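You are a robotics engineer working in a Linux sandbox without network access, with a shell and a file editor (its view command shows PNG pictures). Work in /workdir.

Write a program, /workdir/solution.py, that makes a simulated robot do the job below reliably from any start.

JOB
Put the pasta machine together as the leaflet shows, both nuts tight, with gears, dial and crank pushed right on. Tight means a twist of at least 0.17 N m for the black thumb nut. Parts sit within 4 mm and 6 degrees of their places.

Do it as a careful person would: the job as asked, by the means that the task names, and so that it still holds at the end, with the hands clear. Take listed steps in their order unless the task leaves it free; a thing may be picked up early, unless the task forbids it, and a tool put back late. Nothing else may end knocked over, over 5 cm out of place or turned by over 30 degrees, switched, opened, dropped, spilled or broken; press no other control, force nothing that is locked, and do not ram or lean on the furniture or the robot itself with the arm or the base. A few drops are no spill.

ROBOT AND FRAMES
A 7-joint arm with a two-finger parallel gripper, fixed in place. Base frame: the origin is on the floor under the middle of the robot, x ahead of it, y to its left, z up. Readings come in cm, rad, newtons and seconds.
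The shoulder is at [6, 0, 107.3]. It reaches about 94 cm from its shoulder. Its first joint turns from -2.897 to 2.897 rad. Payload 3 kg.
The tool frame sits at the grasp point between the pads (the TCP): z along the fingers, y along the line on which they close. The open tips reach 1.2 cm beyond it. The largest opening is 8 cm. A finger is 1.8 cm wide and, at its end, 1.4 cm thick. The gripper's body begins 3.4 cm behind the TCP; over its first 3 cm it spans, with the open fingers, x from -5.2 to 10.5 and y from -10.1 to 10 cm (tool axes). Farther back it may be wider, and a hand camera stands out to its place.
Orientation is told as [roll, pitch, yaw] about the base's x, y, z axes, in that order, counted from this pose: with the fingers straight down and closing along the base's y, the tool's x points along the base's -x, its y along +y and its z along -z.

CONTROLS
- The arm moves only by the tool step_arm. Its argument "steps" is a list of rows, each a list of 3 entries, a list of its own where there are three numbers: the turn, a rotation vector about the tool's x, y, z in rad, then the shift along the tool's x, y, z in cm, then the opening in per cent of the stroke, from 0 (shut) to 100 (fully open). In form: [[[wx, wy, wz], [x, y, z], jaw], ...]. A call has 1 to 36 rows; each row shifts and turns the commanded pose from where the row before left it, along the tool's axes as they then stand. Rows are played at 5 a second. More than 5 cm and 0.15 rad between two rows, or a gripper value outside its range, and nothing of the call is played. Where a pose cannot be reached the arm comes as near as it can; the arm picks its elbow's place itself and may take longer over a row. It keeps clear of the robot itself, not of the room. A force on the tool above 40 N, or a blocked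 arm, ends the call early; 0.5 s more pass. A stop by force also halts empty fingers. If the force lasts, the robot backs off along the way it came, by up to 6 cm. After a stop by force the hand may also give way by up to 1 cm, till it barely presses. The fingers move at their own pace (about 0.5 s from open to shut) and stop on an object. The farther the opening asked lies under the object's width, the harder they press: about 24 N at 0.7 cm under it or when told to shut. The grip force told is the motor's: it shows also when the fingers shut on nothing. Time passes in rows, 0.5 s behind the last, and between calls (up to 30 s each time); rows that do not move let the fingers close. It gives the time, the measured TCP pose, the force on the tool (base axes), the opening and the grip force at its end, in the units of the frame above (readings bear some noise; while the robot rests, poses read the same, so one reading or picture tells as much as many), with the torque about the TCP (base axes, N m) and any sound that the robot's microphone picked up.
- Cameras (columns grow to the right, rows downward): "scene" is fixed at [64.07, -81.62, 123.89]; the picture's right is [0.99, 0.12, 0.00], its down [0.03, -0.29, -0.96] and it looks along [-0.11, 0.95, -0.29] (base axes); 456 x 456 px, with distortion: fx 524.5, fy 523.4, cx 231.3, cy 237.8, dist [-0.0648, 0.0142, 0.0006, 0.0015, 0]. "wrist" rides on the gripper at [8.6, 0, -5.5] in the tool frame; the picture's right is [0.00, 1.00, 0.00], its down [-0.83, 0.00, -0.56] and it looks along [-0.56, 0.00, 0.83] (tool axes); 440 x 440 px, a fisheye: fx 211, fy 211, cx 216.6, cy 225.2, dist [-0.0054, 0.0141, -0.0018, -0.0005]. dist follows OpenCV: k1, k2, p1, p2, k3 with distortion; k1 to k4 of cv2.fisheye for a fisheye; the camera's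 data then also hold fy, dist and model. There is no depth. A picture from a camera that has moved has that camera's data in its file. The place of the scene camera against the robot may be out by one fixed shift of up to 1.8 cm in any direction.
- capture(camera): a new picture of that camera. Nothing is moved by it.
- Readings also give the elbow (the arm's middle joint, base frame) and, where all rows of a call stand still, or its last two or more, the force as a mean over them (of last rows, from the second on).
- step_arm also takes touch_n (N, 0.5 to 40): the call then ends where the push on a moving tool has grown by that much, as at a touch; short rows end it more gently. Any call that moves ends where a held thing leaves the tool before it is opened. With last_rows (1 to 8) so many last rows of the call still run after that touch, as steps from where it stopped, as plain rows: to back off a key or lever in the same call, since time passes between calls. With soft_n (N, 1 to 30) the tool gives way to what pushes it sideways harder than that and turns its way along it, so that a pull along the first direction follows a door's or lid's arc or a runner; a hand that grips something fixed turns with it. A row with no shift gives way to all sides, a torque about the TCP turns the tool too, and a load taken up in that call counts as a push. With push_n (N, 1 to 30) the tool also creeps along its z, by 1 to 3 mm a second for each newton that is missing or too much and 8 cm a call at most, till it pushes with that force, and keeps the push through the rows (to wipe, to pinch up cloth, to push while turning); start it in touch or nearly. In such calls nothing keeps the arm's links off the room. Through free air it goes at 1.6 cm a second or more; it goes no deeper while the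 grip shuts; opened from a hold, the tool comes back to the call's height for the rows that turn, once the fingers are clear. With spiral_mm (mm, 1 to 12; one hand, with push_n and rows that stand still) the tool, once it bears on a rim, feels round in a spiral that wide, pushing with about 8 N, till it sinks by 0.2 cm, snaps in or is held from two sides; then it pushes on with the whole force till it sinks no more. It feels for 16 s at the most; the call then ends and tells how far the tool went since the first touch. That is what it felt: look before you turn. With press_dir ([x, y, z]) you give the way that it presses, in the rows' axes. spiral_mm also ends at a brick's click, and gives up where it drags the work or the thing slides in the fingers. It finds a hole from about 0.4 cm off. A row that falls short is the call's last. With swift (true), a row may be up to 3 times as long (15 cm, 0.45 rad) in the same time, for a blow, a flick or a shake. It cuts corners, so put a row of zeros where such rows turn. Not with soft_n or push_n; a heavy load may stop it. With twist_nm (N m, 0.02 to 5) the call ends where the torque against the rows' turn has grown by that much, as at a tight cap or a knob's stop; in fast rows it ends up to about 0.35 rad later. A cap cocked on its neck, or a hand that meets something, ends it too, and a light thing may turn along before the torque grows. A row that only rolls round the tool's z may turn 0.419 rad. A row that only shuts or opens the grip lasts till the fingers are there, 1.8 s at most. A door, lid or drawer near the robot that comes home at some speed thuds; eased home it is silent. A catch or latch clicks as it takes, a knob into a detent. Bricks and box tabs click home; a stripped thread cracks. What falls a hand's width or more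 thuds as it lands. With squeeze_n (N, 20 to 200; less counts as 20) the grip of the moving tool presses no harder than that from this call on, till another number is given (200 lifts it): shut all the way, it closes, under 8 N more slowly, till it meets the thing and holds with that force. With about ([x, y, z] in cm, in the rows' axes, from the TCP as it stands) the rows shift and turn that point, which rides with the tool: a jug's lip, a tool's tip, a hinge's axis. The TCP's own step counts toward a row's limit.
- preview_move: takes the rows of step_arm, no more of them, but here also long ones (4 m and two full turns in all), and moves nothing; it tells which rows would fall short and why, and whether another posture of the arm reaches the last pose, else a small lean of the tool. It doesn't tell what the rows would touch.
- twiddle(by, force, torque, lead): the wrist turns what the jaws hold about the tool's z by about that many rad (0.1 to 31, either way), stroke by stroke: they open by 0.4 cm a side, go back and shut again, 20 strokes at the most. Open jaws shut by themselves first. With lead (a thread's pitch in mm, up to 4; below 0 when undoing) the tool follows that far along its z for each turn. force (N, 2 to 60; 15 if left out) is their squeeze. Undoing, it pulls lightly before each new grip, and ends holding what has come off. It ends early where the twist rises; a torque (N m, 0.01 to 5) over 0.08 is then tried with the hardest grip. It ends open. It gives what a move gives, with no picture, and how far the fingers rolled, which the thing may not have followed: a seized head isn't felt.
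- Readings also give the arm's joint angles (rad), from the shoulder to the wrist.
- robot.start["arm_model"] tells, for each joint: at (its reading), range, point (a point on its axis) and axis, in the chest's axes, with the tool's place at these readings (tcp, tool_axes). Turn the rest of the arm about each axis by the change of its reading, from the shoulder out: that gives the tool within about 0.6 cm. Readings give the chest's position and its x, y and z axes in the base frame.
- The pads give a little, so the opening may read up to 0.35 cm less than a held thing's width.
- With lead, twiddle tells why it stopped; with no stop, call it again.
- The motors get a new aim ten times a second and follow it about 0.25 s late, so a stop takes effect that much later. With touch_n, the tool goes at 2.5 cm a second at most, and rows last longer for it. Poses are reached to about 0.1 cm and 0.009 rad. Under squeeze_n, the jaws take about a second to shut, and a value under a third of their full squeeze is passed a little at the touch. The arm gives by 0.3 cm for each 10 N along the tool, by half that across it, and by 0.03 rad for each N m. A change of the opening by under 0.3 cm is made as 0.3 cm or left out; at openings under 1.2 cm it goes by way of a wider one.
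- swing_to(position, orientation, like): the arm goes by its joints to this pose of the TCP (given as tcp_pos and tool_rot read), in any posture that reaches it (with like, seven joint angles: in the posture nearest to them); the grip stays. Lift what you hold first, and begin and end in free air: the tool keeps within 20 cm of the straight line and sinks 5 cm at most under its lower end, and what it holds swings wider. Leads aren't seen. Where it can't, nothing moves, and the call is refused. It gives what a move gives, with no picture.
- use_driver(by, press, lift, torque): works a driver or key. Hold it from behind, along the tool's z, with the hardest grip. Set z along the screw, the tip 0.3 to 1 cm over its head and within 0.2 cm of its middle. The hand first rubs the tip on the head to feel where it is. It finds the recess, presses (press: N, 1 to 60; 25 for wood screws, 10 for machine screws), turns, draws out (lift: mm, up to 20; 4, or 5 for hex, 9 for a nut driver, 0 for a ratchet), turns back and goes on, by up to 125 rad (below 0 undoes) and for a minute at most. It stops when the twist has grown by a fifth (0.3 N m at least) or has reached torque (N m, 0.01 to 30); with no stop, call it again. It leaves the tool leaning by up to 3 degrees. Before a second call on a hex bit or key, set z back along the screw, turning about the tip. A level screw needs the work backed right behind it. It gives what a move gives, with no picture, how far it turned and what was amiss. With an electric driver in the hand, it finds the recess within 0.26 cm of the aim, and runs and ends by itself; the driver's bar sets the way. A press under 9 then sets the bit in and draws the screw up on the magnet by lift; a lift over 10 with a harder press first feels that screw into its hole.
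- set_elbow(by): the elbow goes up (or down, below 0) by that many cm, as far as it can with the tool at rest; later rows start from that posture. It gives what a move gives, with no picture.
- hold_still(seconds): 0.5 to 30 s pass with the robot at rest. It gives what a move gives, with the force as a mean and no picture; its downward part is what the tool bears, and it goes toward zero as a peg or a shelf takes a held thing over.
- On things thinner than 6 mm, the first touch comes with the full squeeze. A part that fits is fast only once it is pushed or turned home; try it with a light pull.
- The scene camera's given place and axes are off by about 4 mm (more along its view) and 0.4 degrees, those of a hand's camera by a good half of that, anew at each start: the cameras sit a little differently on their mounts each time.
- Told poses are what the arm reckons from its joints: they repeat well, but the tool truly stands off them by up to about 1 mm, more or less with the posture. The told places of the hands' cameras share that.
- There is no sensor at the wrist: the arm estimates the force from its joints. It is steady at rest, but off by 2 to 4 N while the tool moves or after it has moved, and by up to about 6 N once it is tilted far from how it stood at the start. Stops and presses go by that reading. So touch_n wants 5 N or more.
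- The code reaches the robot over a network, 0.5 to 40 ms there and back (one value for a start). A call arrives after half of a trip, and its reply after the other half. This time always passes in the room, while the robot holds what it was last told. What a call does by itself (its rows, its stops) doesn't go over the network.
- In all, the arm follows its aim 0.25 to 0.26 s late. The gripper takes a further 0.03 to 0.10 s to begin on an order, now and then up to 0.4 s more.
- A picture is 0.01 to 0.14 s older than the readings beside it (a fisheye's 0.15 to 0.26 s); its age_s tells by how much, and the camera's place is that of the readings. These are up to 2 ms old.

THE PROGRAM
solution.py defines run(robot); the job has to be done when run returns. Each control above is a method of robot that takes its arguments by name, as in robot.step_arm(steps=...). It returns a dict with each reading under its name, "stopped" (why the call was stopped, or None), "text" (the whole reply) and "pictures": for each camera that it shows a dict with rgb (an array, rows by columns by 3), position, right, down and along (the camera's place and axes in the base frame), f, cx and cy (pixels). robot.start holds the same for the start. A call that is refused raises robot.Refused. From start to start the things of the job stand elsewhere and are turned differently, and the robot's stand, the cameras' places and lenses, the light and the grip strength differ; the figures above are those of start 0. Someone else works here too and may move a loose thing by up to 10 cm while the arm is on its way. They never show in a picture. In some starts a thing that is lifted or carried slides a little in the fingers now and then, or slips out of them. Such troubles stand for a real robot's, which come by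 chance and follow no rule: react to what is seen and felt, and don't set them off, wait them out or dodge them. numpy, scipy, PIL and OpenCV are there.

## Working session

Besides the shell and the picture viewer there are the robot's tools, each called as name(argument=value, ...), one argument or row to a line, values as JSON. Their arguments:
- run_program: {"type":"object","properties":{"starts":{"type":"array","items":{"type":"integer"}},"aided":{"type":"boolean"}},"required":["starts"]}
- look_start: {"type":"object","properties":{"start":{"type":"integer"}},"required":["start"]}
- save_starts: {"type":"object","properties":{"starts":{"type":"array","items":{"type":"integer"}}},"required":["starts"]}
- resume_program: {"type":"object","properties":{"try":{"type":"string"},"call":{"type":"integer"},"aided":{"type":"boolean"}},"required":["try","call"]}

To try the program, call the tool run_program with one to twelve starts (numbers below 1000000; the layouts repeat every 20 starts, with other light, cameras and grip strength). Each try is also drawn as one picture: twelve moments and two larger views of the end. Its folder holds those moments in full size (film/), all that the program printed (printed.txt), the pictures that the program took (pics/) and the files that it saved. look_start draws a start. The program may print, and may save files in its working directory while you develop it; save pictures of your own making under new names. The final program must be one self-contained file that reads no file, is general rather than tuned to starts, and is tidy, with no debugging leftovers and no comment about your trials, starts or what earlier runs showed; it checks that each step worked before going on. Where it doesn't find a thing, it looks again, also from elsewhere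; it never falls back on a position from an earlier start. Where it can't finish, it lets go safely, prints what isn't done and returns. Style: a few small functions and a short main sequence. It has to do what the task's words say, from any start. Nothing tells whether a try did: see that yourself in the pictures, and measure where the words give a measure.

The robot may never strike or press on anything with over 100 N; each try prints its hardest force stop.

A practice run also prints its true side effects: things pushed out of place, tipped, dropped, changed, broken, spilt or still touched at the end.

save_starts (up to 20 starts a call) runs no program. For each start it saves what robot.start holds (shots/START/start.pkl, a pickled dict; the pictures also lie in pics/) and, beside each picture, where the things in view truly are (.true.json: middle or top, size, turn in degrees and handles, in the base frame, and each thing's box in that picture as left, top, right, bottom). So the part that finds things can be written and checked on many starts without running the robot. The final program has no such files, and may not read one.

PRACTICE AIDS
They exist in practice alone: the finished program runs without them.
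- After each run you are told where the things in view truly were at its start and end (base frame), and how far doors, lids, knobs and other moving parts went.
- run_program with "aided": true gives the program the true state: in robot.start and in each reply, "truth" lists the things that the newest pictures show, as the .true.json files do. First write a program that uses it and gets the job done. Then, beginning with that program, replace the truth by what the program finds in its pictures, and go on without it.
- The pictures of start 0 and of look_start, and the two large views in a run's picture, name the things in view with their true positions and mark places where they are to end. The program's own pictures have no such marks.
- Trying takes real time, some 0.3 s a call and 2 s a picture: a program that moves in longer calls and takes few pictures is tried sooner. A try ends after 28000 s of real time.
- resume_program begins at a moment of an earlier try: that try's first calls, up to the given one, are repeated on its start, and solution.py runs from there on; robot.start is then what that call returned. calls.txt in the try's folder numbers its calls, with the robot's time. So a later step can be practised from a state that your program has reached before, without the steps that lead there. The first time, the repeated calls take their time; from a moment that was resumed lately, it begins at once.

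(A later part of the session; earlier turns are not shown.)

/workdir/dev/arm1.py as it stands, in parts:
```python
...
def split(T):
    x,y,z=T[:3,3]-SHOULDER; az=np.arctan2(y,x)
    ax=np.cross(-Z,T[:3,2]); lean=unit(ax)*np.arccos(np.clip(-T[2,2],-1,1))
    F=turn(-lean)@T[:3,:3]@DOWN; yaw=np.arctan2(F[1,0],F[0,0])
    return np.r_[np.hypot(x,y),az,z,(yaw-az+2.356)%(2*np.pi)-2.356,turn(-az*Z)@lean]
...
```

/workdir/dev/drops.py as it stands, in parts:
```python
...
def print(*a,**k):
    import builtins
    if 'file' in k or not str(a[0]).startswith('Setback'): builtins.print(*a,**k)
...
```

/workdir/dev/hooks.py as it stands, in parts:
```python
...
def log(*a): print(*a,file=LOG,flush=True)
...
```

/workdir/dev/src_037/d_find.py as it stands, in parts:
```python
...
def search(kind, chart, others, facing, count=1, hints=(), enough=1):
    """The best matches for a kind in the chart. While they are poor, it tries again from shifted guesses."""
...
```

run_program(
  starts=[500,501,502,506,507,510,511,512,514,516,517,519],
)

```text
start 500: the program ran to its end; ended at 1831 s after 651 calls; force stops 0; side effects: none; picture: runs/037_start500/film.png
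truly, at the start (base frame, cm): pasta machine frame middle [43.6, 44.3, 80.6], turned -36.0 degrees; lower bearing middle [5.7, 61.2, 76.3], turned -179.0 degrees; upper bearing middle [24.6, 79.1, 76.5], turned 132.0 degrees; roller wiper middle [31.0, 69.1, 76.4], turned -46.0 degrees; pasta roller middle [74.4, 24.2, 76.9], turned -138.0 degrees; brass gear middle [56.2, 18.6, 76.9], turned 127.0 degrees; lower bearing middle [21.2, 47.8, 76.5], turned 69.0 degrees; upper bearing middle [30.5, 58.1, 76.5], turned -46.0 degrees; roller wiper middle [34.6, 72.6, 76.4], turned -46.0 degrees; pasta roller middle [79.0, 28.0, 76.9], turned -138.0 degrees; brass gear middle [60.1, 14.0, 76.9], turned 127.0 degrees; thickness dial middle [13.7, 59.7, 77.2], turned 130.0 degrees; pasta crank middle [19.0, 67.7, 76.9], turned -136.0 degrees; roller cover middle [66.6, 20.3, 76.4], turned -50.0 degrees; feed hopper middle [63.3, 47.7, 77.2], turned -45.0 degrees; flour catcher middle [51.6, 59.4, 76.6], turned -45.0 degrees
truly, at the end (base frame, cm): pasta machine frame middle [43.9, 44.8, 80.6], turned -36.0 degrees; lower bearing middle [50.2, 40.2, 80.7], turned 144.0 degrees; upper bearing middle [37.7, 49.5, 83.2], turned -37.0 degrees; pasta roller middle [43.2, 43.6, 81.9], turned 54.0 degrees; lower bearing middle [37.7, 49.5, 80.7], turned 143.0 degrees; upper bearing middle [50.2, 40.2, 83.2], turned -36.0 degrees; pasta roller middle [44.7, 45.9, 81.9], turned -126.0 degrees; thickness dial middle [36.7, 51.8, 81.9], turned 54.0 degrees; pasta crank middle [33.2, 51.0, 79.4], turned 136.0 degrees; roller cover middle [44.0, 44.8, 84.8], turned -36.0 degrees; feed hopper middle [44.0, 44.8, 86.2], turned -36.0 degrees; flour catcher middle [43.7, 44.5,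 77.0], turned -36.0 degrees; black thumb nut middle [47.8, 36.9, 85.8], turned -17.0 degrees; black thumb nut middle [40.1, 52.8, 85.8], turned 40.0 degrees; first pasta machine board middle [24.3, 65.4, 75.5], turned -46.0 degrees; third pasta machine board middle [56.9, 54.1, 74.9], turned -45.0 degrees
Setback: the part has slipped out of the fingers
Setback: the gear is not seated
Setback: the part has slipped out of the fingers
DONE

start 501: the program ran to its end; ended at 1685 s after 585 calls; force stops 0; side effects: none; picture: runs/037_start501/film.png
truly, at the start (base frame, cm): pasta machine frame middle [38.0, -26.2, 80.6], turned -147.0 degrees; lower bearing middle [70.9, -2.6, 76.5], turned -39.0 degrees; upper bearing middle [58.2, -8.7, 76.5], turned -131.0 degrees; roller wiper middle [65.6, -12.4, 76.4], turned -131.0 degrees; pasta roller middle [19.4, -54.4, 76.9], turned 138.0 degrees; brass gear middle [11.9, -37.0, 76.9], turned 43.0 degrees; lower bearing middle [59.2, 9.4, 76.5], turned 105.0 degrees; upper bearing middle [54.6, -12.8, 76.5], turned -131.0 degrees; roller wiper middle [69.4, -15.7, 76.4], turned -131.0 degrees; pasta roller middle [23.7, -58.6, 76.9], turned 138.0 degrees; brass gear middle [7.7, -41.3, 76.9], turned 43.0 degrees; thickness dial middle [54.8, 4.1, 77.2], turned 47.0 degrees; pasta crank middle [63.2, -0.6, 76.9], turned 139.0 degrees; roller cover middle [14.6, -47.1, 76.4], turned -134.0 degrees; feed hopper middle [44.2, -45.6, 77.2], turned -135.0 degrees; flour catcher middle [55.9, -34.0, 76.6], turned -135.0 degrees
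truly, at the end (base frame, cm): pasta machine frame middle [38.0, -26.3, 80.6], turned -147.0 degrees; lower bearing middle [44.5, -22.1, 80.7], turned 33.0 degrees; upper bearing middle [31.5, -30.7, 83.2], turned -147.0 degrees; pasta roller middle [37.1, -25.3, 81.9], turned 124.0 degrees; lower bearing middle [31.5, -30.7, 80.7], turned 33.0 degrees; upper bearing middle [44.5, -22.1, 83.2], turned -147.0 degrees; roller wiper middle [37.0, -24.9, 79.4], turned -146.0 degrees; pasta roller middle [38.7, -27.6, 81.9], turned 124.0 degrees; thickness dial middle [47.1, -22.0, 81.9], turned -56.0 degrees; pasta crank middle [47.5, -18.4, 79.4], turned 7.0 degrees; roller cover middle [38.0, -26.4, 84.8], turned -147.0 degrees; feed hopper middle [38.0, -26.4, 86.2], turned -147.0 degrees; flour catcher middle [37.8, -26.0, 77.0], turned -147.0 degrees; black thumb nut middle [29.2, -27.2, 85.8], turned 139.0 degrees; black thumb nut middle [46.8, -25.5, 85.8], turned -42.0 degrees; first pasta machine board middle [61.4, -6.1, 75.5], turned -131.0 degrees
DONE

start 502: the program ran to its end; ended at 1645 s after 584 calls; force stops 0; side effects: none; picture: runs/037_start502/film.png
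truly, at the start (base frame, cm): pasta machine frame middle [37.0, 32.5, 80.6], turned -21.0 degrees; lower bearing middle [18.3, 54.2, 76.5], turned -176.0 degrees; upper bearing middle [13.1, 71.2, 76.5], turned 134.0 degrees; roller wiper middle [22.6, 61.5, 76.4], turned -45.0 degrees; pasta roller middle [69.7, 13.5, 76.9], turned -146.0 degrees; brass gear middle [51.0, 10.5, 76.9], turned 119.0 degrees; lower bearing middle [10.5, 44.5, 76.5], turned -96.0 degrees; upper bearing middle [22.3, 50.6, 76.5], turned -45.0 degrees; roller wiper middle [26.2, 65.1, 76.4], turned -45.0 degrees; pasta roller middle [74.8, 16.6, 76.9], turned -146.0 degrees; brass gear middle [54.1, 5.4, 76.9], turned 119.0 degrees; thickness dial middle [5.4, 51.9, 77.2], turned 133.0 degrees; pasta crank middle [10.6, 60.0, 76.9], turned -135.0 degrees; roller cover middle [61.4, 10.7, 76.4], turned -58.0 degrees; feed hopper middle [56.2, 40.7, 77.2], turned -45.0 degrees; flour catcher middle [44.5, 52.3, 76.6], turned -45.0 degrees
truly, at the end (base frame, cm): pasta machine frame middle [37.2, 33.3, 80.6], turned -21.0 degrees; lower bearing middle [44.6, 30.5, 80.7], turned 159.0 degrees; upper bearing middle [44.6, 30.5, 83.2], turned -21.0 degrees; pasta roller middle [36.9, 32.0, 81.9], turned -111.0 degrees; brass gear middle [46.6, 31.1, 81.9], turned -111.0 degrees; lower bearing middle [30.0, 36.1, 80.7], turned 159.0 degrees; upper bearing middle [30.0, 36.1, 83.2], turned -21.0 degrees; roller wiper middle [36.6, 31.6, 79.4], turned -21.0 degrees; pasta roller middle [37.8, 34.6, 81.9], turned -111.0 degrees; brass gear middle [45.8, 28.5, 81.9], turned 69.0 degrees; thickness dial middle [28.4, 38.2, 81.9], turned 69.0 degrees; pasta crank middle [25.3, 36.5, 79.4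], turned -170.0 degrees; roller cover middle [37.3, 33.3, 84.8], turned -21.0 degrees; feed hopper middle [37.2, 33.4, 86.2], turned -21.0 degrees; flour catcher middle [37.2, 32.9, 77.0], turned -21.0 degrees; black thumb nut middle [43.1, 26.7, 85.8], turned -55.0 degrees
Setback: the wiper is not seated
DONE

start 506: the program ran to its end; ended at 1731 s after 631 calls; force stops 0; side effects: none; picture: runs/037_start506/film.png
truly, at the start (base frame, cm): pasta machine frame middle [52.6, 38.1, 80.6], turned -62.0 degrees; lower bearing middle [37.5, 57.7, 76.5], turned 168.0 degrees; upper bearing middle [31.5, 75.1, 76.5], turned 169.0 degrees; roller wiper middle [40.3, 65.1, 76.4], turned -45.0 degrees; pasta roller middle [82.7, 21.3, 76.9], turned -133.0 degrees; brass gear middle [65.1, 14.1, 76.9], turned 132.0 degrees; lower bearing middle [29.5, 44.6, 76.5], turned -112.0 degrees; upper bearing middle [14.4, 57.9, 76.4], turned 88.0 degrees; roller wiper middle [43.8, 68.6, 76.4], turned -45.0 degrees; pasta roller middle [87.0, 25.5, 76.9], turned -133.0 degrees; brass gear middle [69.4, 9.9, 76.9], turned 132.0 degrees; thickness dial middle [23.1, 55.4, 77.2], turned 130.0 degrees; pasta crank middle [28.3, 63.5, 76.9], turned -135.0 degrees; roller cover middle [75.3, 16.7, 76.4], turned -45.0 degrees; feed hopper middle [73.9, 44.2, 77.2], turned -45.0 degrees; flour catcher middle [62.2, 55.9, 76.6], turned -45.0 degrees
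truly, at the end (base frame, cm): pasta machine frame middle [52.8, 38.1, 80.6], turned -61.0 degrees; lower bearing middle [49.1, 44.9, 80.7], turned -62.0 degrees; upper bearing middle [49.1, 44.9, 83.2], turned 118.0 degrees; pasta roller middle [51.7, 37.3, 81.9], turned -151.0 degrees; brass gear middle [58.6, 30.3, 81.9], turned -151.0 degrees; lower bearing middle [56.6, 31.2, 80.7], turned 119.0 degrees; upper bearing middle [56.6, 31.2, 83.2], turned -61.0 degrees; pasta roller middle [54.0, 38.7, 81.9], turned -151.0 degrees; brass gear middle [56.3, 28.9, 81.9], turned 30.0 degrees; thickness dial middle [49.2, 47.5, 81.9], turned 29.0 degrees; pasta crank middle [45.7, 48.2, 79.4], turned 132.0 degrees; roller cover middle [52.8, 38.0, 84.8], turned -61.0 degrees; feed hopper middle [52.8, 38.0, 86.2], turned -61.0 degrees; flour catcher middle [52.5, 37.8, 77.0], turned -61.0 degrees; black thumb nut middle [52.9, 29.3, 85.8], turned -101.0 degrees; black thumb nut middle [52.6, 46.9, 85.8], turned -126.0 degrees
Setback: the part has slipped out of the fingers
Setback: the part has slipped out of the fingers
Setback: the roller is not seated
DONE

start 507: the program ran to its end; ended at 1629 s after 573 calls; force stops 0; side effects: none; picture: runs/037_start507/film.png
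truly, at the start (base frame, cm): pasta machine frame middle [52.9, 40.0, 80.6], turned -49.0 degrees; lower bearing middle [22.0, 52.7, 76.5], turned 28.0 degrees; upper bearing middle [32.0, 62.3, 76.5], turned -45.0 degrees; roller wiper middle [36.2, 69.3, 76.4], turned -45.0 degrees; pasta roller middle [80.2, 25.7, 76.9], turned -134.0 degrees; brass gear middle [62.6, 18.6, 76.9], turned 131.0 degrees; lower bearing middle [29.1, 51.7, 76.5], turned -45.0 degrees; upper bearing middle [35.8, 58.4, 76.5], turned -45.0 degrees; roller wiper middle [39.8, 72.8, 76.4], turned -45.0 degrees; pasta roller middle [84.5, 29.9, 76.9], turned -134.0 degrees; brass gear middle [66.8, 14.4, 76.9], turned 131.0 degrees; thickness dial middle [19.0, 59.7, 77.2], turned 135.0 degrees; pasta crank middle [24.2, 67.8, 76.9], turned -135.0 degrees; roller cover middle [72.8, 21.1, 76.4], turned -45.0 degrees; feed hopper middle [70.4, 47.7, 77.2], turned -45.0 degrees; flour catcher middle [58.7, 59.4, 76.6], turned -45.0 degrees
truly, at the end (base frame, cm): pasta machine frame middle [53.4, 40.5, 80.6], turned -50.0 degrees; lower bearing middle [58.5, 34.5, 80.7], turned -50.0 degrees; upper bearing middle [58.5, 34.5, 83.2], turned -50.0 degrees; pasta roller middle [52.5, 39.5, 81.9], turned -140.0 degrees; brass gear middle [60.7, 34.0, 81.9], turned -140.0 degrees; lower bearing middle [48.4, 46.4, 80.7], turned 130.0 degrees; upper bearing middle [48.4, 46.4, 83.2], turned -50.0 degrees; pasta roller middle [54.5, 41.3, 81.9], turned -140.0 degrees; brass gear middle [58.7, 32.2, 81.9], turned 40.0 degrees; thickness dial middle [48.1, 49.0, 81.9], turned 41.0 degrees; pasta crank middle [44.5, 49.0, 79.4], turned 112.0 degrees; roller cover middle [53.5, 40.5, 84.8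], turned -50.0 degrees; feed hopper middle [53.5, 40.5, 86.2], turned -50.0 degrees; flour catcher middle [53.1, 40.2, 77.0], turned -50.0 degrees; black thumb nut middle [55.4, 31.9, 85.8], turned -53.0 degrees; black thumb nut middle [51.5, 49.1, 85.8], turned 118.0 degrees
Setback: the wiper has moved
Setback: the hopper has moved
DONE

start 510: the program ran to its end; ended at 1813 s after 606 calls; force stops 1, the hardest at 40 N; side effects: none; picture: runs/037_start510/film.png
truly, at the start (base frame, cm): pasta machine frame middle [40.9, 35.2, 80.6], turned -65.0 degrees; lower bearing middle [7.1, 49.5, 75.3], turned 127.0 degrees; upper bearing middle [22.3, 49.2, 76.5], turned -49.0 degrees; roller wiper middle [29.7, 61.5, 76.4], turned -45.0 degrees; pasta roller middle [73.5, 15.9, 76.9], turned -138.0 degrees; brass gear middle [55.4, 10.1, 76.9], turned 128.0 degrees; lower bearing middle [23.5, 73.0, 76.5], turned 132.0 degrees; upper bearing middle [31.8, 50.9, 76.5], turned 22.0 degrees; roller wiper middle [33.2, 65.1, 76.4], turned -45.0 degrees; pasta roller middle [78.1, 19.8, 76.9], turned -138.0 degrees; brass gear middle [59.4, 5.5, 76.9], turned 128.0 degrees; thickness dial middle [12.5, 51.9, 77.2], turned 132.0 degrees; pasta crank middle [17.7, 60.0, 76.9], turned -135.0 degrees; roller cover middle [65.8, 11.9, 76.4], turned -49.0 degrees; feed hopper middle [63.3, 40.7, 77.2], turned -45.0 degrees; flour catcher middle [51.6, 52.3, 76.6], turned -45.0 degrees
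truly, at the end (base frame, cm): pasta machine frame middle [41.5, 35.7, 80.6], turned -65.0 degrees; lower bearing middle [44.9, 28.6, 80.7], turned 115.0 degrees; upper bearing middle [44.9, 28.6, 83.2], turned 115.0 degrees; pasta roller middle [40.4, 35.0, 81.9], turned 25.0 degrees; brass gear middle [46.8, 27.6, 81.9], turned -155.0 degrees; lower bearing middle [38.2, 42.8, 80.7], turned -65.0 degrees; upper bearing middle [38.2, 42.8, 83.2], turned 115.0 degrees; pasta roller middle [42.8, 36.2, 81.9], turned -155.0 degrees; brass gear middle [44.4, 26.5, 81.9], turned 25.0 degrees; thickness dial middle [38.5, 45.4, 81.9], turned 25.0 degrees; pasta crank middle [35.0, 46.2, 79.4], turned 74.0 degrees; roller cover middle [41.5, 35.7, 84.8], turned -65.0 degrees; feed hopper middle [41.5, 35.7, 86.2], turned -65.0 degrees; flour catcher middle [41.1, 35.5, 77.0], turned -65.0 degrees; black thumb nut middle [41.9, 44.5, 85.8], turned -47.0 degrees; black thumb nut middle [41.1, 26.9, 85.8], turned -40.0 degrees
DONE

start 511: the program ran to its end; ended at 1750 s after 605 calls; force stops 0; side effects: none; picture: runs/037_start511/film.png
truly, at the start (base frame, cm): pasta machine frame middle [34.3, 32.9, 80.6], turned -62.0 degrees; lower bearing middle [16.4, 47.0, 76.5], turned 46.0 degrees; upper bearing middle [19.0, 52.9, 76.5], turned 41.0 degrees; roller wiper middle [23.8, 62.5, 76.4], turned -47.0 degrees; pasta roller middle [71.2, 13.7, 76.9], turned -159.0 degrees; brass gear middle [52.2, 14.9, 76.9], turned 106.0 degrees; lower bearing middle [16.0, 38.0, 75.3], turned 59.0 degrees; upper bearing middle [14.0, 69.9, 76.5], turned -175.0 degrees; roller wiper middle [27.4, 65.9, 76.4], turned -47.0 degrees; pasta roller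 middle [76.9, 15.6, 76.9], turned -159.0 degrees; brass gear middle [54.2, 9.3, 76.9], turned 106.0 degrees; thickness dial middle [6.2, 53.5, 77.2], turned 127.0 degrees; pasta crank middle [11.7, 61.4, 76.9], turned -137.0 degrees; roller cover middle [62.5, 12.8, 76.4], turned -71.0 degrees; feed hopper middle [56.2, 40.7, 77.2], turned -45.0 degrees; flour catcher middle [44.5, 52.3, 76.6], turned -45.0 degrees
truly, at the end (base frame, cm): pasta machine frame middle [34.8, 32.7, 80.6], turned -63.0 degrees; lower bearing middle [31.3, 39.7, 80.7], turned 116.0 degrees; upper bearing middle [31.3, 39.7, 83.2], turned -64.0 degrees; pasta roller middle [33.6, 32.0, 81.9], turned 27.0 degrees; brass gear middle [40.4, 24.7, 81.9], turned -153.0 degrees; lower bearing middle [38.4, 25.7, 80.7], turned 117.0 degrees; upper bearing middle [38.4, 25.7, 83.2], turned -63.0 degrees; pasta roller middle [36.0, 33.3, 81.9], turned -153.0 degrees; brass gear middle [37.9, 23.6, 81.9], turned 27.0 degrees; thickness dial middle [31.5, 42.2, 81.9], turned 27.0 degrees; pasta crank middle [28.1, 43.1, 79.4], turned 170.0 degrees; roller cover middle [34.8, 32.7, 84.8], turned -63.0 degrees; feed hopper middle [34.8, 32.7, 86.2], turned -63.0 degrees; flour catcher middle [34.4, 32.6, 77.0], turned -63.0 degrees; black thumb nut middle [34.7, 23.9, 85.8], turned -179.0 degrees; black thumb nut middle [34.9, 41.5, 85.8], turned 26.0 degrees
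DONE

start 512: the program ran to its end; ended at 1674 s after 622 calls; force stops 2, the hardest at 46 N; side effects: none; picture: runs/037_start512/film.png
truly, at the start (base frame, cm): pasta machine frame middle [39.7, 39.4, 80.6], turned -30.0 degrees; lower bearing middle [11.7, 54.5, 76.5], turned -44.0 degrees; upper bearing middle [-2.7, 62.2, 76.5], turned 59.0 degrees; roller wiper middle [22.6, 68.4, 76.4], turned -44.0 degrees; pasta roller middle [65.2, 24.6, 76.9], turned -133.0 degrees; brass gear middle [47.6, 17.4, 76.9], turned 132.0 degrees; lower bearing middle [11.5, 48.7, 76.5], turned -35.0 degrees; upper bearing middle [20.5, 53.3, 76.5], turned -160.0 degrees; roller wiper middle [26.0, 71.9, 76.4], turned -44.0 degrees; pasta roller middle [69.4, 28.8, 76.9], turned -133.0 degrees; brass gear middle [51.8, 13.2, 76.9], turned 132.0 degrees; thickness dial middle [5.4, 58.6, 77.2], turned 133.0 degrees; pasta crank middle [10.5, 66.7, 76.9], turned -134.0 degrees; roller cover middle [57.7, 20.0, 76.4], turned -45.0 degrees; feed hopper middle [56.2, 47.7, 77.2], turned -45.0 degrees; flour catcher middle [44.5, 59.4, 76.6], turned -45.0 degrees
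truly, at the end (base frame, cm): pasta machine frame middle [40.2, 40.4, 80.6], turned -31.0 degrees; lower bearing middle [47.0, 36.4, 80.7], turned -31.0 degrees; upper bearing middle [47.0, 36.4, 83.2], turned -31.0 degrees; pasta roller middle [39.7, 39.2, 81.9], turned 59.0 degrees; brass gear middle [49.1, 36.6, 81.9], turned -121.0 degrees; lower bearing middle [33.6, 44.5, 80.7], turned -31.0 degrees; upper bearing middle [33.6, 44.4, 83.2], turned 149.0 degrees; roller wiper middle [39.3, 38.9, 79.4], turned -31.0 degrees; pasta roller middle [40.9, 41.6, 81.9], turned -121.0 degrees; brass gear middle [47.9, 34.3, 81.9], turned 59.0 degrees; thickness dial middle [32.3, 46.7, 81.9], turned 59.0 degrees; pasta crank middle [29.1, 45.8, 79.4], turned -158.0 degrees; roller cover middle [40.3, 40.4, 84.8], turned -31.0 degrees; feed hopper middle [40.2, 40.4, 86.2], turned -31.0 degrees; flour catcher middle [40.0, 40.2, 77.0], turned -31.0 degrees; black thumb nut middle [44.8, 32.9, 85.8], turned -150.0 degrees
Setback: stopped in row 3: the force on the tool passed its limit at 46 N (the readings are from after the stop); the commanded pose is now the measured one
Setback: the wiper is not seated
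Setback: the roller is not seated
DONE

start 514: the program ran to its end; ended at 1616 s after 559 calls; force stops 0; side effects: none; picture: runs/037_start514/film.png
truly, at the start (base frame, cm): pasta machine frame middle [44.0, -0.5, 80.6], turned -101.0 degrees; lower bearing middle [31.5, 27.5, 76.4], turned 86.0 degrees; upper bearing middle [48.5, 25.7, 76.5], turned -90.0 degrees; roller wiper middle [54.7, 26.7, 76.4], turned -91.0 degrees; pasta roller middle [56.6, -37.1, 76.9], turned 177.0 degrees; brass gear middle [39.8, -28.2, 76.9], turned 82.0 degrees; lower bearing middle [31.6, 17.6, 76.5], turned 132.0 degrees; upper bearing middle [46.6, 19.3, 76.5], turned -91.0 degrees; roller wiper middle [59.7, 26.6, 76.4], turned -91.0 degrees; pasta roller middle [62.6, -37.6, 76.9], turned 177.0 degrees; brass gear middle [39.3, -34.2, 76.9], turned 81.0 degrees; thickness dial middle [35.8, 32.3, 77.2], turned 84.0 degrees; pasta crank middle [45.2, 34.2, 76.9], turned 179.0 degrees; roller cover middle [48.3, -34.4, 76.4], turned -95.0 degrees; feed hopper middle [66.3, -13.0, 77.2], turned 88.0 degrees; flour catcher middle [63.5, 5.5, 76.6], turned -90.0 degrees
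truly, at the end (base frame, cm): pasta machine frame middle [44.6, -0.7, 80.6], turned -101.0 degrees; lower bearing middle [43.2, -8.4, 80.7], turned 79.0 degrees; upper bearing middle [46.0, 7.0, 83.2], turned -101.0 degrees; pasta roller middle [43.3, -0.6, 81.9], turned 170.0 degrees; brass gear middle [44.2, -10.4, 81.9], turned 170.0 degrees; lower bearing middle [46.0, 7.0, 80.7], turned -101.0 degrees; upper bearing middle [43.2, -8.4, 83.2], turned -101.0 degrees; pasta roller middle [45.9, -1.0, 81.9], turned 170.0 degrees; brass gear middle [41.5, -10.0, 81.9], turned -11.0 degrees; thickness dial middle [47.7, 8.9, 81.9], turned -10.0 degrees; pasta crank middle [45.4, 11.7, 79.4], turned 53.0 degrees; roller cover middle [44.7, -0.7, 84.8], turned -101.0 degrees; feed hopper middle [44.6, -0.7, 86.2], turned 80.0 degrees; flour catcher middle [44.2, -0.5, 77.0], turned -100.0 degrees; black thumb nut middle [39.1, -7.6, 85.8], turned -91.0 degrees; black thumb nut middle [50.1, 6.3, 85.8], turned 114.0 degrees
DONE

start 516: the program ran to its end; ended at 1742 s after 621 calls; force stops 0; side effects: none; picture: runs/037_start516/film.png
truly, at the start (base frame, cm): pasta machine frame middle [52.9, 29.5, 80.6], turned -50.0 degrees; lower bearing middle [11.0, 52.7, 76.5], turned 131.0 degrees; upper bearing middle [26.4, 46.8, 76.5], turned -20.0 degrees; roller wiper middle [31.4, 58.9, 76.4], turned -43.0 degrees; pasta roller middle [75.3, 13.8, 76.9], turned -134.0 degrees; brass gear middle [57.7, 6.6, 76.9], turned 132.0 degrees; lower bearing middle [33.1, 60.5, 76.5], turned 47.0 degrees; upper bearing middle [43.6, 58.1, 76.5], turned 133.0 degrees; roller wiper middle [34.8, 62.6, 76.4], turned -43.0 degrees; pasta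 roller middle [79.5, 18.0, 76.9], turned -133.0 degrees; brass gear middle [61.9, 2.4, 76.9], turned 132.0 degrees; thickness dial middle [14.5, 48.7, 77.2], turned 134.0 degrees; pasta crank middle [19.4, 57.0, 76.9], turned -133.0 degrees; roller cover middle [67.9, 9.2, 76.4], turned -45.0 degrees; feed hopper middle [66.8, 37.1, 77.2], turned -45.0 degrees; flour catcher middle [55.2, 48.8, 76.6], turned -45.0 degrees
truly, at the end (base frame, cm): pasta machine frame middle [53.2, 29.9, 80.6], turned -50.0 degrees; lower bearing middle [58.3, 23.9, 80.7], turned 130.0 degrees; upper bearing middle [58.3, 23.9, 83.2], turned -50.0 degrees; roller wiper middle [51.9, 28.8, 79.4], turned -50.0 degrees; pasta roller middle [52.3, 29.0, 81.9], turned -140.0 degrees; brass gear middle [60.6, 23.4, 81.9], turned -139.0 degrees; lower bearing middle [48.2, 35.9, 80.7], turned 130.0 degrees; upper bearing middle [48.2, 35.9, 83.2], turned 130.0 degrees; pasta roller middle [54.3, 30.7, 81.9], turned -140.0 degrees; brass gear middle [58.5, 21.6, 81.9], turned -139.0 degrees; thickness dial middle [47.8, 38.4, 81.9], turned 40.0 degrees; pasta crank middle [44.2, 38.4, 79.4], turned 72.0 degrees; roller cover middle [53.3, 29.9, 84.8], turned -50.0 degrees; feed hopper middle [53.3, 29.9, 86.2], turned -50.0 degrees; flour catcher middle [52.9, 29.6, 77.0], turned -50.0 degrees; black thumb nut middle [55.1, 21.3, 85.8], turned -35.0 degrees
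Setback: the wiper has moved
Setback: the part has slipped out of the fingers
DONE

start 517: the program ran to its end; ended at 1774 s after 605 calls; force stops 0; side effects: none; picture: runs/037_start517/film.png
truly, at the start (base frame, cm): pasta machine frame middle [36.2, 40.7, 80.6], turned -44.0 degrees; lower bearing middle [2.6, 65.8, 76.5], turned -102.0 degrees; upper bearing middle [18.7, 63.8, 76.5], turned -40.0 degrees; roller wiper middle [22.3, 71.2, 76.4], turned -40.0 degrees; pasta roller middle [66.1, 24.2, 76.9], turned -137.0 degrees; brass gear middle [48.1, 18.4, 76.9], turned 128.0 degrees; lower bearing middle [13.7, 53.4, 76.5], turned 177.0 degrees; upper bearing middle [24.8, 60.6, 76.5], turned 41.0 degrees; roller wiper middle [25.5, 75.0, 76.4], turned -40.0 degrees; pasta roller middle [70.7, 28.2, 76.9], turned -137.0 degrees; brass gear middle [52.0, 13.8, 76.9], turned 128.0 degrees; thickness dial middle [6.0, 60.1, 77.2], turned 137.0 degrees; pasta crank middle [10.5, 68.6, 76.9], turned -130.0 degrees; roller cover middle [58.4, 20.2, 76.4], turned -49.0 degrees; feed hopper middle [56.2, 47.7, 77.2], turned -45.0 degrees; flour catcher middle [44.5, 59.4, 76.6], turned -45.0 degrees
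truly, at the end (base frame, cm): pasta machine frame middle [36.6, 41.0, 80.6], turned -44.0 degrees; lower bearing middle [42.3, 35.6, 80.7], turned 136.0 degrees; upper bearing middle [42.3, 35.6, 83.2], turned 136.0 degrees; pasta roller middle [35.8, 40.0, 81.9], turned -133.0 degrees; lower bearing middle [31.0, 46.4, 80.7], turned -44.0 degrees; upper bearing middle [31.0, 46.4, 83.2], turned 136.0 degrees; roller wiper middle [35.3, 39.7, 79.4], turned -44.0 degrees; pasta roller middle [37.6, 41.9, 81.9], turned -134.0 degrees; thickness dial middle [30.3, 48.9, 81.9], turned 47.0 degrees; pasta crank middle [26.7, 48.5, 79.4], turned 120.0 degrees; roller cover middle [36.6, 41.0, 84.8], turned -44.0 degrees; feed hopper middle [36.6, 41.1, 86.2], turned -44.0 degrees; flour catcher middle [36.3, 40.7, 77.0], turned -44.0 degrees; black thumb nut middle [33.8, 49.4, 85.8], turned 9.0 degrees; black thumb nut middle [39.4, 32.7, 85.8], turned -137.0 degrees; first pasta machine board middle [16.0, 66.8, 75.5], turned -40.0 degrees
DONE

start 519: the program ran to its end; ended at 1656 s after 573 calls; force stops 0; side effects: none; picture: runs/037_start519/film.png
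truly, at the start (base frame, cm): pasta machine frame middle [33.3, 40.4, 80.6], turned -48.0 degrees; lower bearing middle [-0.1, 52.4, 76.5], turned 115.0 degrees; upper bearing middle [7.1, 58.4, 76.5], turned 117.0 degrees; roller wiper middle [16.0, 68.8, 76.4], turned -44.0 degrees; pasta roller middle [57.6, 23.7, 76.9], turned -133.0 degrees; brass gear middle [40.1, 16.4, 76.9], turned 132.0 degrees; lower bearing middle [8.2, 52.5, 76.5], turned 138.0 degrees; upper bearing middle [15.9, 57.9, 76.5], turned -44.0 degrees; roller wiper middle [19.4, 72.5, 76.4], turned -44.0 degrees; pasta roller middle [61.8, 28.0, 76.9], turned -133.0 degrees; brass gear middle [44.3, 12.2, 76.9], turned 132.0 degrees; thickness dial middle [-1.0, 58.8, 77.2], turned 131.0 degrees; pasta crank middle [4.0, 67.0, 76.9], turned -134.0 degrees; roller cover middle [50.2, 19.1, 76.4], turned -45.0 degrees; feed hopper middle [51.9, 47.5, 77.2], turned 130.0 degrees; flour catcher middle [37.5, 59.4, 76.6], turned -45.0 degrees
truly, at the end (base frame, cm): pasta machine frame middle [33.8, 40.8, 80.6], turned -48.0 degrees; lower bearing middle [39.0, 35.0, 80.7], turned 132.0 degrees; upper bearing middle [39.0, 35.0, 83.2], turned 132.0 degrees; pasta roller middle [32.9, 39.8, 81.9], turned 42.0 degrees; brass gear middle [41.2, 34.5, 81.9], turned -138.0 degrees; lower bearing middle [28.6, 46.7, 80.7], turned 131.0 degrees; upper bearing middle [28.6, 46.7, 83.2], turned 131.0 degrees; pasta roller middle [34.9, 41.7, 81.9], turned -138.0 degrees; brass gear middle [39.2, 32.7, 81.9], turned 42.0 degrees; thickness dial middle [28.2, 49.2, 81.9], turned 42.0 degrees; pasta crank middle [24.5, 49.1, 79.4], turned 97.0 degrees; roller cover middle [33.9, 40.8, 84.8],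 turned -48.0 degrees; feed hopper middle [33.9, 40.8, 86.2], turned 132.0 degrees; flour catcher middle [33.5, 40.6, 77.0], turned -48.0 degrees; black thumb nut middle [31.7, 49.4, 85.8], turned -171.0 degrees; black thumb nut middle [35.9, 32.3, 85.8], turned 21.0 degrees
DONE
```

```bash
cd /workdir; ls runs | tail -13; cat dev/sum.sh; dev/sum.sh runs/037* | cut -c1-200 | head -60
```

```text
036_start417
037_start500
037_start501
037_start502
037_start506
037_start507
037_start510
037_start511
037_start512
037_start514
037_start516
037_start517
037_start519
#!/bin/bash
# short digest of runs
for R in "$@"; do echo "== $R"; python3 - $R/log.txt <<'P'
import sys,re
out=[]
for l in open(sys.argv[1]):
    l=l.strip()
    if l.startswith('STEP'): w=l.split(); out.append('\n'*(len(out)>0 and 0)+'|%s'%w[1]); last=l
    elif l.startswith('SETBACK'): out.append('\n  !'+re.sub(r'; the commanded.*','',l[8:70]))
    elif l.startswith('INSPECT'):
        o=[float(x) for x in re.search(r'off \[([^]]*)\]',l).group(1).split()]; s=re.search(r'sc (\S+) (\S+)',l).groups()
        n=sum(x*x for x in o)**.5
        out.append('%.2f'%n if n<.25 and min(map(float,s))>.5 else '(%s sc%s/%s)'%(','.join('%.2f'%x for x in o),*s))
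    elif l.startswith('TWIST'): out.append('T'+l.split()[1])
    elif ' spiral ' in l: out.append('spiral')
    elif l.startswith(('put_down','plan NONE','DONE')) or 'Error' in l: out.append('<'+l[:60]+'>')
    elif l.startswith('survey'): out.append('<survey %d min %.2f>'%(l.count("', "),min(map(float,re.findall(r"', ([\d.]+)\)",l)),default=0)))
    elif 'heard' in l and 'left the tool' not in l: out.append('<'+l[l.index('heard'):]+'>')
print(*out); print(last if 'last' in dir() else '')
P
done
== runs/037_start500
<survey 17 min 0.87> |0 (0.13,-3.69,-0.13 sc0.78/0.85) 0.18 |1 0.05 |2 0.12 |3 0.07 |4 0.03 |5 0.06 |6 0.05 |7 <plan NONE upper bearing> 0.03 |8 <plan NONE upper bearing> <plan NONE upper bearing> <pu
  !the part has slipped out of the fingers spiral (0.23,0.04,-0.01 sc0.07/0.77) 
  !the gear is not seated (0.26,-0.00,-0.03 sc0.07/0.87) (1.47,0.01,-0.03 sc0.65/0.83) spiral 0.11 |14 0.16 |15 0.08 |16 
  !the part has slipped out of the fingers (-0.44,0.06,-0.19 sc0.87/0.93) 0.16 |17 0.07 |18 0.03 |19 0.13 |20 0.14 |21 0.20 0.17 <DONE>
STEP 21 crank real 3548 cpu 338
== runs/037_start501
<survey 17 min 0.63> |0 (-0.06,-3.55,0.16 sc0.69/0.90) 0.21 |1 spiral 0.13 |2 0.02 |3 0.03 |4 spiral 0.07 |5 0.08 |6 0.06 |7 0.06 |8 0.06 |9 0.05 |10 <plan NONE thumb nut> <put_down [51.04 -3.15 75.78
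STEP 21 crank real 3345 cpu 296
== runs/037_start502
<survey 17 min 0.79> |0 (0.01,-3.56,0.00 sc0.69/0.87) (-0.13,-0.16,-0.11 sc0.55/0.36) |1 (0.04,0.01,0.17 sc0.79/0.36) |2 (-0.07,0.05,-0.78 sc0.84/0.36) 
  !the wiper is not seated (-0.08,-0.79,-0.86 sc0.86/0.85) (-0.07,-0.80,-0.88 sc0.90/0.88) 0.05 |3 spiral 0.04 |4 spiral 0.08 |5 0.09 |6 0.04 |7 0.05 |8 0.04 |9 0.07 |10 (0.06,0.03,0.61 sc0.72/0.83) T
STEP 21 crank real 3344 cpu 265
== runs/037_start506
<survey 17 min 0.89> |0 
  !the part has slipped out of the fingers (-0.03,-3.65,-0.01 sc0.64/0.92) 0.11 |1 spiral spiral 0.14 |2 0.04 |3 
  !the part has slipped out of the fingers <plan NONE lower bearing> spiral 0.09 |4 0.13 |5 0.04 |6 (0.00,-0.11,0.74 sc0.63/0.91) 
  !the roller is not seated (0.00,-0.12,0.70 sc0.57/0.86) (0.04,-0.11,0.65 sc0.54/0.89) 0.11 |7 0.08 |8 0.05 |9 0.08 |10 spiral (0.02,-0.05,0.53 sc0.86/0.83) T0.2- T0.2- T0.2- T0.2+ T0.3+ 0.07 |11 spi
STEP 21 crank real 3342 cpu 284
== runs/037_start507
<survey 17 min 0.75> |0 (-0.12,-3.32,0.01 sc0.73/0.84) (0.21,-0.20,-0.03 sc0.63/0.82) |1 
  !the wiper has moved 0.21 |2 0.05 |3 0.08 |4 spiral 0.08 |5 0.21 |6 0.08 |7 0.04 |8 0.08 |9 0.04 |10 spiral (0.02,-0.01,0.60 sc0.86/0.78) T0.2- T0.2- T0.2- T0.2+ T0.3+ 0.02 |11 spiral (-0.01,0.02,0.
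  !the hopper has moved spiral 0.08 |13 0.04 |14 0.13 |15 0.11 |16 (-0.37,-0.00,-0.11 sc0.67/0.67) 0.14 |17 0.04 |18 0.05 |19 0.13 |20 <plan NONE dial> 0.10 |21 0.12 0.13 <DONE>
STEP 21 crank real 3365 cpu 289
== runs/037_start510
<survey 17 min 0.61> |0 (0.02,-3.56,0.15 sc0.48/0.76) (-0.02,-0.08,0.08 sc0.41/0.77) |1 0.20 |2 0.08 |3 <plan NONE lower bearing> 0.05 |4 <plan NONE lower bearing> <plan NONE lower bearing> <put_down 
  !the frame is not where it was 0.07 |10 <plan NONE thumb nut> (0.06,-0.04,0.59 sc0.83/0.77) T0.2- T0.2- T0.2- T0.2+ T0.3+ 0.10 |11 <plan NONE thumb nut> <plan NONE thumb nut> <put_down [26.19 36.24 
STEP 21 crank real 3515 cpu 362
== runs/037_start511
<survey 17 min 0.83> |0 (-0.07,-3.52,0.12 sc0.61/0.90) 0.22 |1 spiral 0.09 |2 0.10 |3 <plan NONE lower bearing> 0.06 |4 <plan NONE lower bearing> <plan NONE lower bearing> <put_down [60.85 28.   75.32
STEP 21 crank real 3295 cpu 299
== runs/037_start512
<survey 17 min 0.87> |0 (0.06,-3.54,0.15 sc0.63/0.86) 
  !stopped in row 3: the force on the tool passed its limit at 46 (-0.20,0.11,0.02 sc0.53/0.38) |1 (-0.08,0.08,-0.88 sc0.83/0.37) 
  !the wiper is not seated (0.01,-0.15,-0.52 sc0.34/0.90) 0.06 |2 spiral 0.05 |3 0.05 |4 0.09 |5 (-0.40,0.05,0.22 sc0.68/0.81) 
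  !the roller is not seated (-0.40,0.01,-0.04 sc0.67/0.81) (-0.40,0.02,-0.03 sc0.66/0.83) 0.02 |6 0.04 |7 0.06 |8 0.08 |9 
  !the frame is not where it was 0.04 |10 (-0.02,-0.01,0.61 sc0.80/0.89) T0.2- T0.2- T0.2- T0.2+ T0.3+ 0.05 |11 (-0.04,-0.00,0.58 sc0.83/0.87) T0.2- T0.2- T0.2- T0.2+ T0.3+ 0.07 |12 0.08 |13 0.12 |14 
STEP 21 crank real 3322 cpu 284
== runs/037_start514
<survey 17 min 0.84> |0 (-0.07,-3.57,0.02 sc0.69/0.92) 0.15 |1 0.07 |2 0.08 |3 0.06 |4 0.03 |5 0.04 |6 0.07 |7 <plan NONE upper bearing> 0.04 |8 0.03 |9 0.08 |10 spiral (-0.04,-0.00,0.57 sc0.87/0.84) 
STEP 21 crank real 3157 cpu 272
== runs/037_start516
<survey 17 min 0.85> |0 (0.22,-3.60,-0.13 sc0.72/0.87) 0.20 |1 
  !the wiper has moved spiral spiral spiral 0.20 |2 0.07 |3 spiral 0.06 |4 0.05 |5 0.09 |6 0.10 |7 0.05 |8 0.07 |9 0.07 |10 (-0.00,-0.00,0.57 sc0.79/0.80) T0.2- T0.2- T0.2- T0.2+ T0.3+ 0.05 |11 (-0.03
  !the part has slipped out of the fingers <plan NONE crank> <put_down [17.87 55.33 76.94] up [0.01 0.   1.  ]> (-0.26,0.06,-0.14 sc0.87/0.86) 0.16 |17 0.09 |18 0.14 |19 0.16 |20 0.12 |21 0.14 0.23 <D
STEP 21 crank real 3464 cpu 330
== runs/037_start517
<survey 17 min 0.76> |0 (0.01,-3.54,0.07 sc0.66/0.91) 0.09 |1 spiral 0.04 |2 (0.09,-0.06,0.23 sc0.76/0.86) |3 0.06 |4 0.11 |5 0.16 |6 0.08 |7 0.06 |8 0.03 |9 0.02 |10 <plan NONE thumb nut> (0.00,-0.03
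STEP 21 crank real 3392 cpu 317
== runs/037_start519
<survey 17 min 0.84> |0 (-0.05,-3.85,-0.03 sc0.70/0.85) 0.12 |1 0.06 |2 0.11 |3 0.04 |4 0.07 |5 0.13 |6 0.05 |7 0.05 |8 0.12 |9 0.09 |10 <plan NONE thumb nut> (-0.01,-0.01,0.56 sc0.77/0.90) T0.2- T0.2
STEP 21 crank real 3150 cpu 260
```

```bash
cd /workdir; grep -n -B6 -A6 "passed its limit" runs/037_start512/log.txt | cut -c1-230; echo; grep -n -B8 -A4 "passed its limit" runs/037_start510/log.txt | cut -c1-230
```

```text
44- INSPECT flour catcher off [ 0.06 -3.54  0.15] [ 0.5 -0.7 -0.1] sc 0.63 0.86 [39.76 39.4  74.53] 
45-   57 t154 20  [33.87 29.23 90.85] F [ 1.3 -0.8  0.8] w 0.0 31.5  q [ 0.36 -0.14  0.47  2.71  0.12  0.56  1.25]
46-   58 t159 12 8 [33.82 29.26 81.02] F [0.5 0.  1.8] w 0.0 31.4  q [ 0.39  0.2   0.36  2.69 -0.27  0.27  1.53]
47-   59 t161 5 8 [33.82 29.18 78.05] F [ 1.8 -0.3  1.4] w 0.0 31.6  q [ 0.43  0.31  0.28  2.67 -0.44  0.2   1.65]
48-   60 t166 22 8 [36.25 33.33 78.13] F [-1.  -1.9  3.9] w 0.0 31.6  q [ 0.46  0.38  0.3   2.52 -0.41  0.27  1.66]
49-   61 t168 4 25 [35.49 32.1  78.07] F [2.1 0.4 1.1] w 0.0 31.4  q [ 0.46  0.36  0.29  2.57 -0.41  0.25  1.65]
50:   62 t169 19  [35.2  31.67 81.64] F [ 0.7 -1.  -0.4] w 6.71 0.0 stopped in row 3: the force on the tool passed its limit at 46 N (the  q [ 0.37  0.24  0.4   2.61 -0.28  0.34  1.55]
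51: SETBACK stopped in row 3: the force on the tool passed its limit at 46 N (the readings are from after the stop); the commanded pose is now the measured one
52-   63 t170 5  [35.22 31.68 81.64] F [ 1.4 -0.4 -0.5] w 7.41 0.1  q [ 0.36  0.24  0.41  2.61 -0.28  0.34  1.55]
53-   64 t173 6 8 [35.21 31.78 85.68] F [ 1.3 -1.   0.3] w 7.41 0.1  q [ 0.32  0.11  0.49  2.62 -0.11  0.44  1.43]
54-   65 t176 16  [38.02 36.47 91.58] F [1.9 0.5 0.4] w 8.0 0.0  q [ 0.31  0.07  0.53  2.44 -0.07  0.64 -0.14]
55-   67 t178 8  [50.98 42.77 91.47] F [ 0.2 -0.4 -0.6] w 8.0 0.0  q [ 0.35  0.45  0.44  1.93 -0.26  0.82 -0.12]
56- plan flour catcher w 0.15 tcp in part [-3.04 -4.92  1.83] picktilt 14 room 0.43 lean [15. -0.] cam [-1.  0.] end [ 0.  -3.6  1.2]
57-   69 t181 8  [38.01 36.43 91.49] F [ 1.9 -0.1  0.7] w 8.0 0.0  q [ 0.31  0.08  0.54  2.44 -0.07  0.64 -0.14]
--
139- track wiper [-0.01 -1.81  9.13] [-0.2 -0.1 -0.2] hold [-2.48  0.01  1.04] frame [40.36 40.53 74.53] sc 0.77 0.86
140-   149 t338 5 8 [41.53 37.66 82.08] F [-0.8 -0.6  0.9] w 0.3 40.6  q [ 0.59  0.37  0.21  2.33 -0.17  0.46 -1.67]
141- track wiper [ 0.23 -1.82  6.54] [-0.2 -0.1 -0.3] hold [-2.25  0.01  1.05] frame [40.35 40.53 74.54] sc 0.71 0.88
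142-   151 t340 3 8 [41.37 37.81 82.09] F [ 0.5 -0.1  1.1] w 0.3 40.8  q [ 0.59  0.37  0.21  2.33 -0.18  0.46 -1.66]
143-   152 t342 12 8 [41.41 37.83 81.05] F [ 1.6 -1.1  1. ] w 0.3 41.5 stopped in row 7: the force on the tool changed by as much as was aske q [ 0.58  0.4   0.21  2.33 -0.18  0.43 -1.67]
144- lacking 0.63
145:   153 t342 3 spiral [41.31 37.8  81.05] F [ 1.6 -1.3  0.2] w 0.3 40.8 stopped in row 2: the force on the tool passed its limit at 40 N (the  q [ 0.59  0.4   0.21  2.33 -0.18  0.43 -1.66]
146- lacking 0.62
147- lacking 0.62
148-   154 t344 4 25 [41.34 37.77 83.01] F [ 1.3 -0.7  0.7] w 0.3 40.5  q [ 0.57  0.35  0.23  2.33 -0.16  0.47 -1.68]
149-   155 t346 4 8 [41.4  37.8  84.32] F [ 0.9 -1.4  0.8] w 0.3 41.3  q [ 0.56  0.32  0.24  2.33 -0.14  0.5  -1.69]
150- track wiper [-0.3  -1.74  8.52] [-0.1  0.3 -0.2] hold [-2.56  0.01  1.32] frame [40.35 40.52 74.53] sc 0.62 0.87
151-   157 t348 5 8 [41.71 37.58 82.3 ] F [0.9 0.2 1.3] w 0.3 40.9  q [ 0.56  0.37  0.23  2.33 -0.17  0.46 -1.68]

150-   152 t418 13 8 [ 6.81 49.15 80.7 ] F [ 2.7 -0.2  0.4] w 7.95 0.0  q [ 1.41  0.35  0.13  2.41 -0.11  0.38  0.81]
151-   154 t420 5 8 [ 6.97 49.21 77.9 ] F [1.9 0.8 0.2] w 7.95 0.0  q [ 1.42  0.43  0.1   2.39 -0.14  0.32  0.82]
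152-   155 t422 4 8 [ 6.97 49.23 76.71] F [ 0.2 -0.2  0.8] w 7.95 0.2  q [ 1.43  0.47  0.1   2.38 -0.14  0.29  0.83]
153-   156 t424 5  [ 6.96 49.23 76.72] F [ 1.2 -0.5  0.7] w 7.06 42.9  q [ 1.44  0.47  0.09  2.38 -0.15  0.29  0.84]
154-   157 t426 5 25 [ 6.96 49.25 79.68] F [ 1.8 -1.2 -1. ] w 7.06 43.0  q [ 1.42  0.38  0.11  2.41 -0.13  0.35  0.82]
155-   158 t430 17  [25.92 36.39 82.56] F [ 1.6 -0.5  0.1] w 7.06 43.3  q [ 1.17  0.15 -0.09  2.67  0.03  0.32  1.05]
156-   159 t432 5 8 [25.84 36.39 79.61] F [-0.4 -1.   0.6] w 7.06 42.9  q [ 1.15  0.26 -0.06  2.66  0.07  0.23  1.02]
157-   161 t434 4 8 [25.84 36.23 78.14] F [ 1.8  0.5 -2.4] w 7.06 42.8  q [ 1.14  0.3  -0.05  2.65  0.08  0.19  1.01]
158:   162 t436 12 8 [25.81 36.24 76.73] F [ 1.1 -0.9 -0.5] w 7.06 43.2 stopped in row 10: the force on the tool passed its limit at 40 N (the q [ 1.13  0.35 -0.04  2.64  0.09  0.15  1.01]
159-   163 t437 5  [25.81 36.25 76.73] F [ 0.3 -0.2  0.6] w 7.85 0.1  q [ 1.13  0.35 -0.04  2.64  0.09  0.15  1.  ]
160-   164 t440 7 8 [25.81 36.22 80.72] F [0.9 0.  0.2] w 7.85 0.0  q [ 1.15  0.21 -0.07  2.67  0.06  0.26  1.03]
161- put_down [26.19 36.24 75.32] up [-1.  0.  0.]
162-   165 t444 19  [30.19 28.98 91.61] F [ 1.5 -1.2 -0.3] w 7.85 0.1  q [ 1.17 -0.23 -0.32  2.79 -0.13  0.58 -0.1 ]
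```

```bash
cd /workdir; ls runs/037_start502; awk '/^STEP 0 /,/^STEP 1 /' runs/037_start502/log.txt | tail -14 | cut -c1-150; echo; python3 - <<'E'
import glob,re,numpy as np
for r in sorted(glob.glob('/workdir/runs/037*')):
    P=[];S=[];T=[];step=0
    for l in open(r+'/log.txt'):
        if l.startswith('STEP'): step=int(l.split()[1])
        m=re.search(r'sc (\S+) (\S+) \[([^]]*)\]',l)
        if l.startswith(' INSPECT') and m: P.append((step,np.array(m.group(3).split(),float))); S.append(float(m.group(2)))
        if l.startswith(' track'): T.append((float(l.split()[-1]),step))
    mv=[(b[0],round(float(np.linalg.norm(b[1]-a[1])),2)) for a,b in zip(P,P[1:]) if np.linalg.norm(b[1]-a[1])>.15]
    print(r[-3:],'moves',mv,'insp low',sorted(S)[:4],'track low',sorted(T)[:5])
E
```

```text
calls.txt
film
film.png
log.txt
pics
printed.txt
sheet0.jpg
sheet1.jpg
sheet2.jpg
sheet3.jpg
sheet4.jpg
solution.py
states.pkl
views.pkl
   56 t149 7  [47.52 37.6  91.4 ] F [ 0.1 -0.3 -0.7] w 7.98 0.0  q [ 0.32  0.28  0.42  2.17 -0.18  0.73 -0.34]
 INSPECT flour catcher off [ 0.01 -3.56  0.  ] [ 0.7  0.3 -0. ] sc 0.69 0.87 [36.91 32.55 74.5 ] 
   58 t154 20  [32.76 21.55 90.81] F [0.2 0.1 1. ] w 0.0 25.0  q [ 0.35 -0.32  0.38  2.89  0.21  0.56 -2.24]
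   59 t159 12 8 [32.78 21.46 81.07] F [-0.4 -0.5  1. ] w 0.0 25.3  q [ 0.27  0.09  0.36  2.88 -0.2   0.18 -1.96]
   60 t161 6 8 [32.75 21.45 78.04] F [-0.5 -0.3  0.6] w 0.0 25.2  q [ 0.39  0.22  0.18  2.84 -0.43  0.1  -1.79]
   61 t166 22 8 [34.49 25.97 78.03] F [ 0.2 -1.7 -0.3] w 0.0 25.4  q [ 0.42  0.28  0.23  2.72 -0.39  0.17 -1.75]
   62 t168 4 25 [33.92 24.58 78.06] F [-0.6 -0.2  0. ] w 0.0 24.5  q [ 0.41  0.26  0.22  2.76 -0.41  0.15 -1.76]
   63 t172 20  [35.68 29.18 91.48] F [-0.2 -1.2 -0.4] w 7.96 0.0  q [ 0.01 -0.15  0.79  2.66  0.2   0.6  -0.57]
   65 t174 5  [35.95 29.45 95.83] F [-0.2 -0.4  0.3] w 7.96 0.0  q [ 0.06 -0.27  0.74  2.62  0.27  0.75 -0.63]
   66 t176 swing_to [35.9  29.51 95.93] [35.89 29.51 95.9 ] None q [ 0.75 -0.21  0.03  2.62  0.01  0.73 -0.43]
   67 t178 8  [47.5  37.65 92.35] F [-0.4 -0.9 -0.6] w 7.96 0.1  q [ 0.72  0.24  0.02  2.17 -0.01  0.73 -0.46]
 INSPECT flour catcher off [-0.13 -0.16 -0.11] [ 0.6  0.4 -0.5] sc 0.55 0.36 [36.92 32.53 74.5 ] 
CHECKPOINT 1 69
STEP 1 wiper real 716 cpu 104

500 moves [(0, 0.72)] insp low [0.77, 0.79, 0.81, 0.82] track low [(0.6, 9), (0.67, 13), (0.71, 10), (0.71, 13), (0.72, 13)]
501 moves [(0, 0.17), (15, 0.15)] insp low [0.77, 0.81, 0.81, 0.81] track low [(0.57, 9), (0.57, 14), (0.59, 13), (0.62, 15), (0.63, 15)]
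502 moves [(2, 0.84)] insp low [0.36, 0.36, 0.36, 0.75] track low [(0.39, 1), (0.42, 2), (0.43, 1), (0.48, 2), (0.55, 14)]
506 moves [(0, 0.64), (3, 0.32)] insp low [0.74, 0.76, 0.78, 0.81] track low [(0.6, 9), (0.68, 13), (0.74, 13), (0.76, 10), (0.79, 8)]
507 moves [(0, 0.84), (15, 0.25)] insp low [0.52, 0.65, 0.66, 0.67] track low [(0.54, 9), (0.6, 15), (0.62, 8), (0.62, 13), (0.64, 15)]
510 moves [(0, 0.83), (11, 0.17), (13, 0.36), (15, 0.2), (20, 0.17)] insp low [0.63, 0.65, 0.65, 0.67] track low [(0.28, 9), (0.42, 11), (0.51, 13), (0.54, 11), (0.54, 13)]
511 moves [(0, 0.67), (1, 0.43)] insp low [0.71, 0.71, 0.73, 0.76] track low [(0.6, 9), (0.6, 13), (0.63, 13), (0.68, 10), (0.69, 10)]
512 moves [(1, 1.17)] insp low [0.37, 0.38, 0.7, 0.76] track low [(0.31, 9), (0.37, 1), (0.45, 1), (0.74, 13), (0.75, 14)]
514 moves [(0, 0.65), (8, 0.17), (15, 0.16)] insp low [0.7, 0.8, 0.81, 0.81] track low [(0.57, 13), (0.59, 9), (0.61, 13), (0.7, 14), (0.71, 0)]
516 moves [(0, 0.59)] insp low [0.67, 0.79, 0.8, 0.8] track low [(0.62, 9), (0.67, 13), (0.68, 13), (0.77, 0), (0.77, 10)]
517 moves [(0, 0.62)] insp low [0.71, 0.74, 0.74, 0.75] track low [(0.62, 9), (0.68, 11), (0.69, 11), (0.73, 13), (0.73, 14)]
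519 moves [(0, 0.66), (11, 0.16)] insp low [0.79, 0.79, 0.79, 0.8] track low [(0.57, 9), (0.61, 13), (0.7, 13), (0.73, 11), (0.76, 11)]
```

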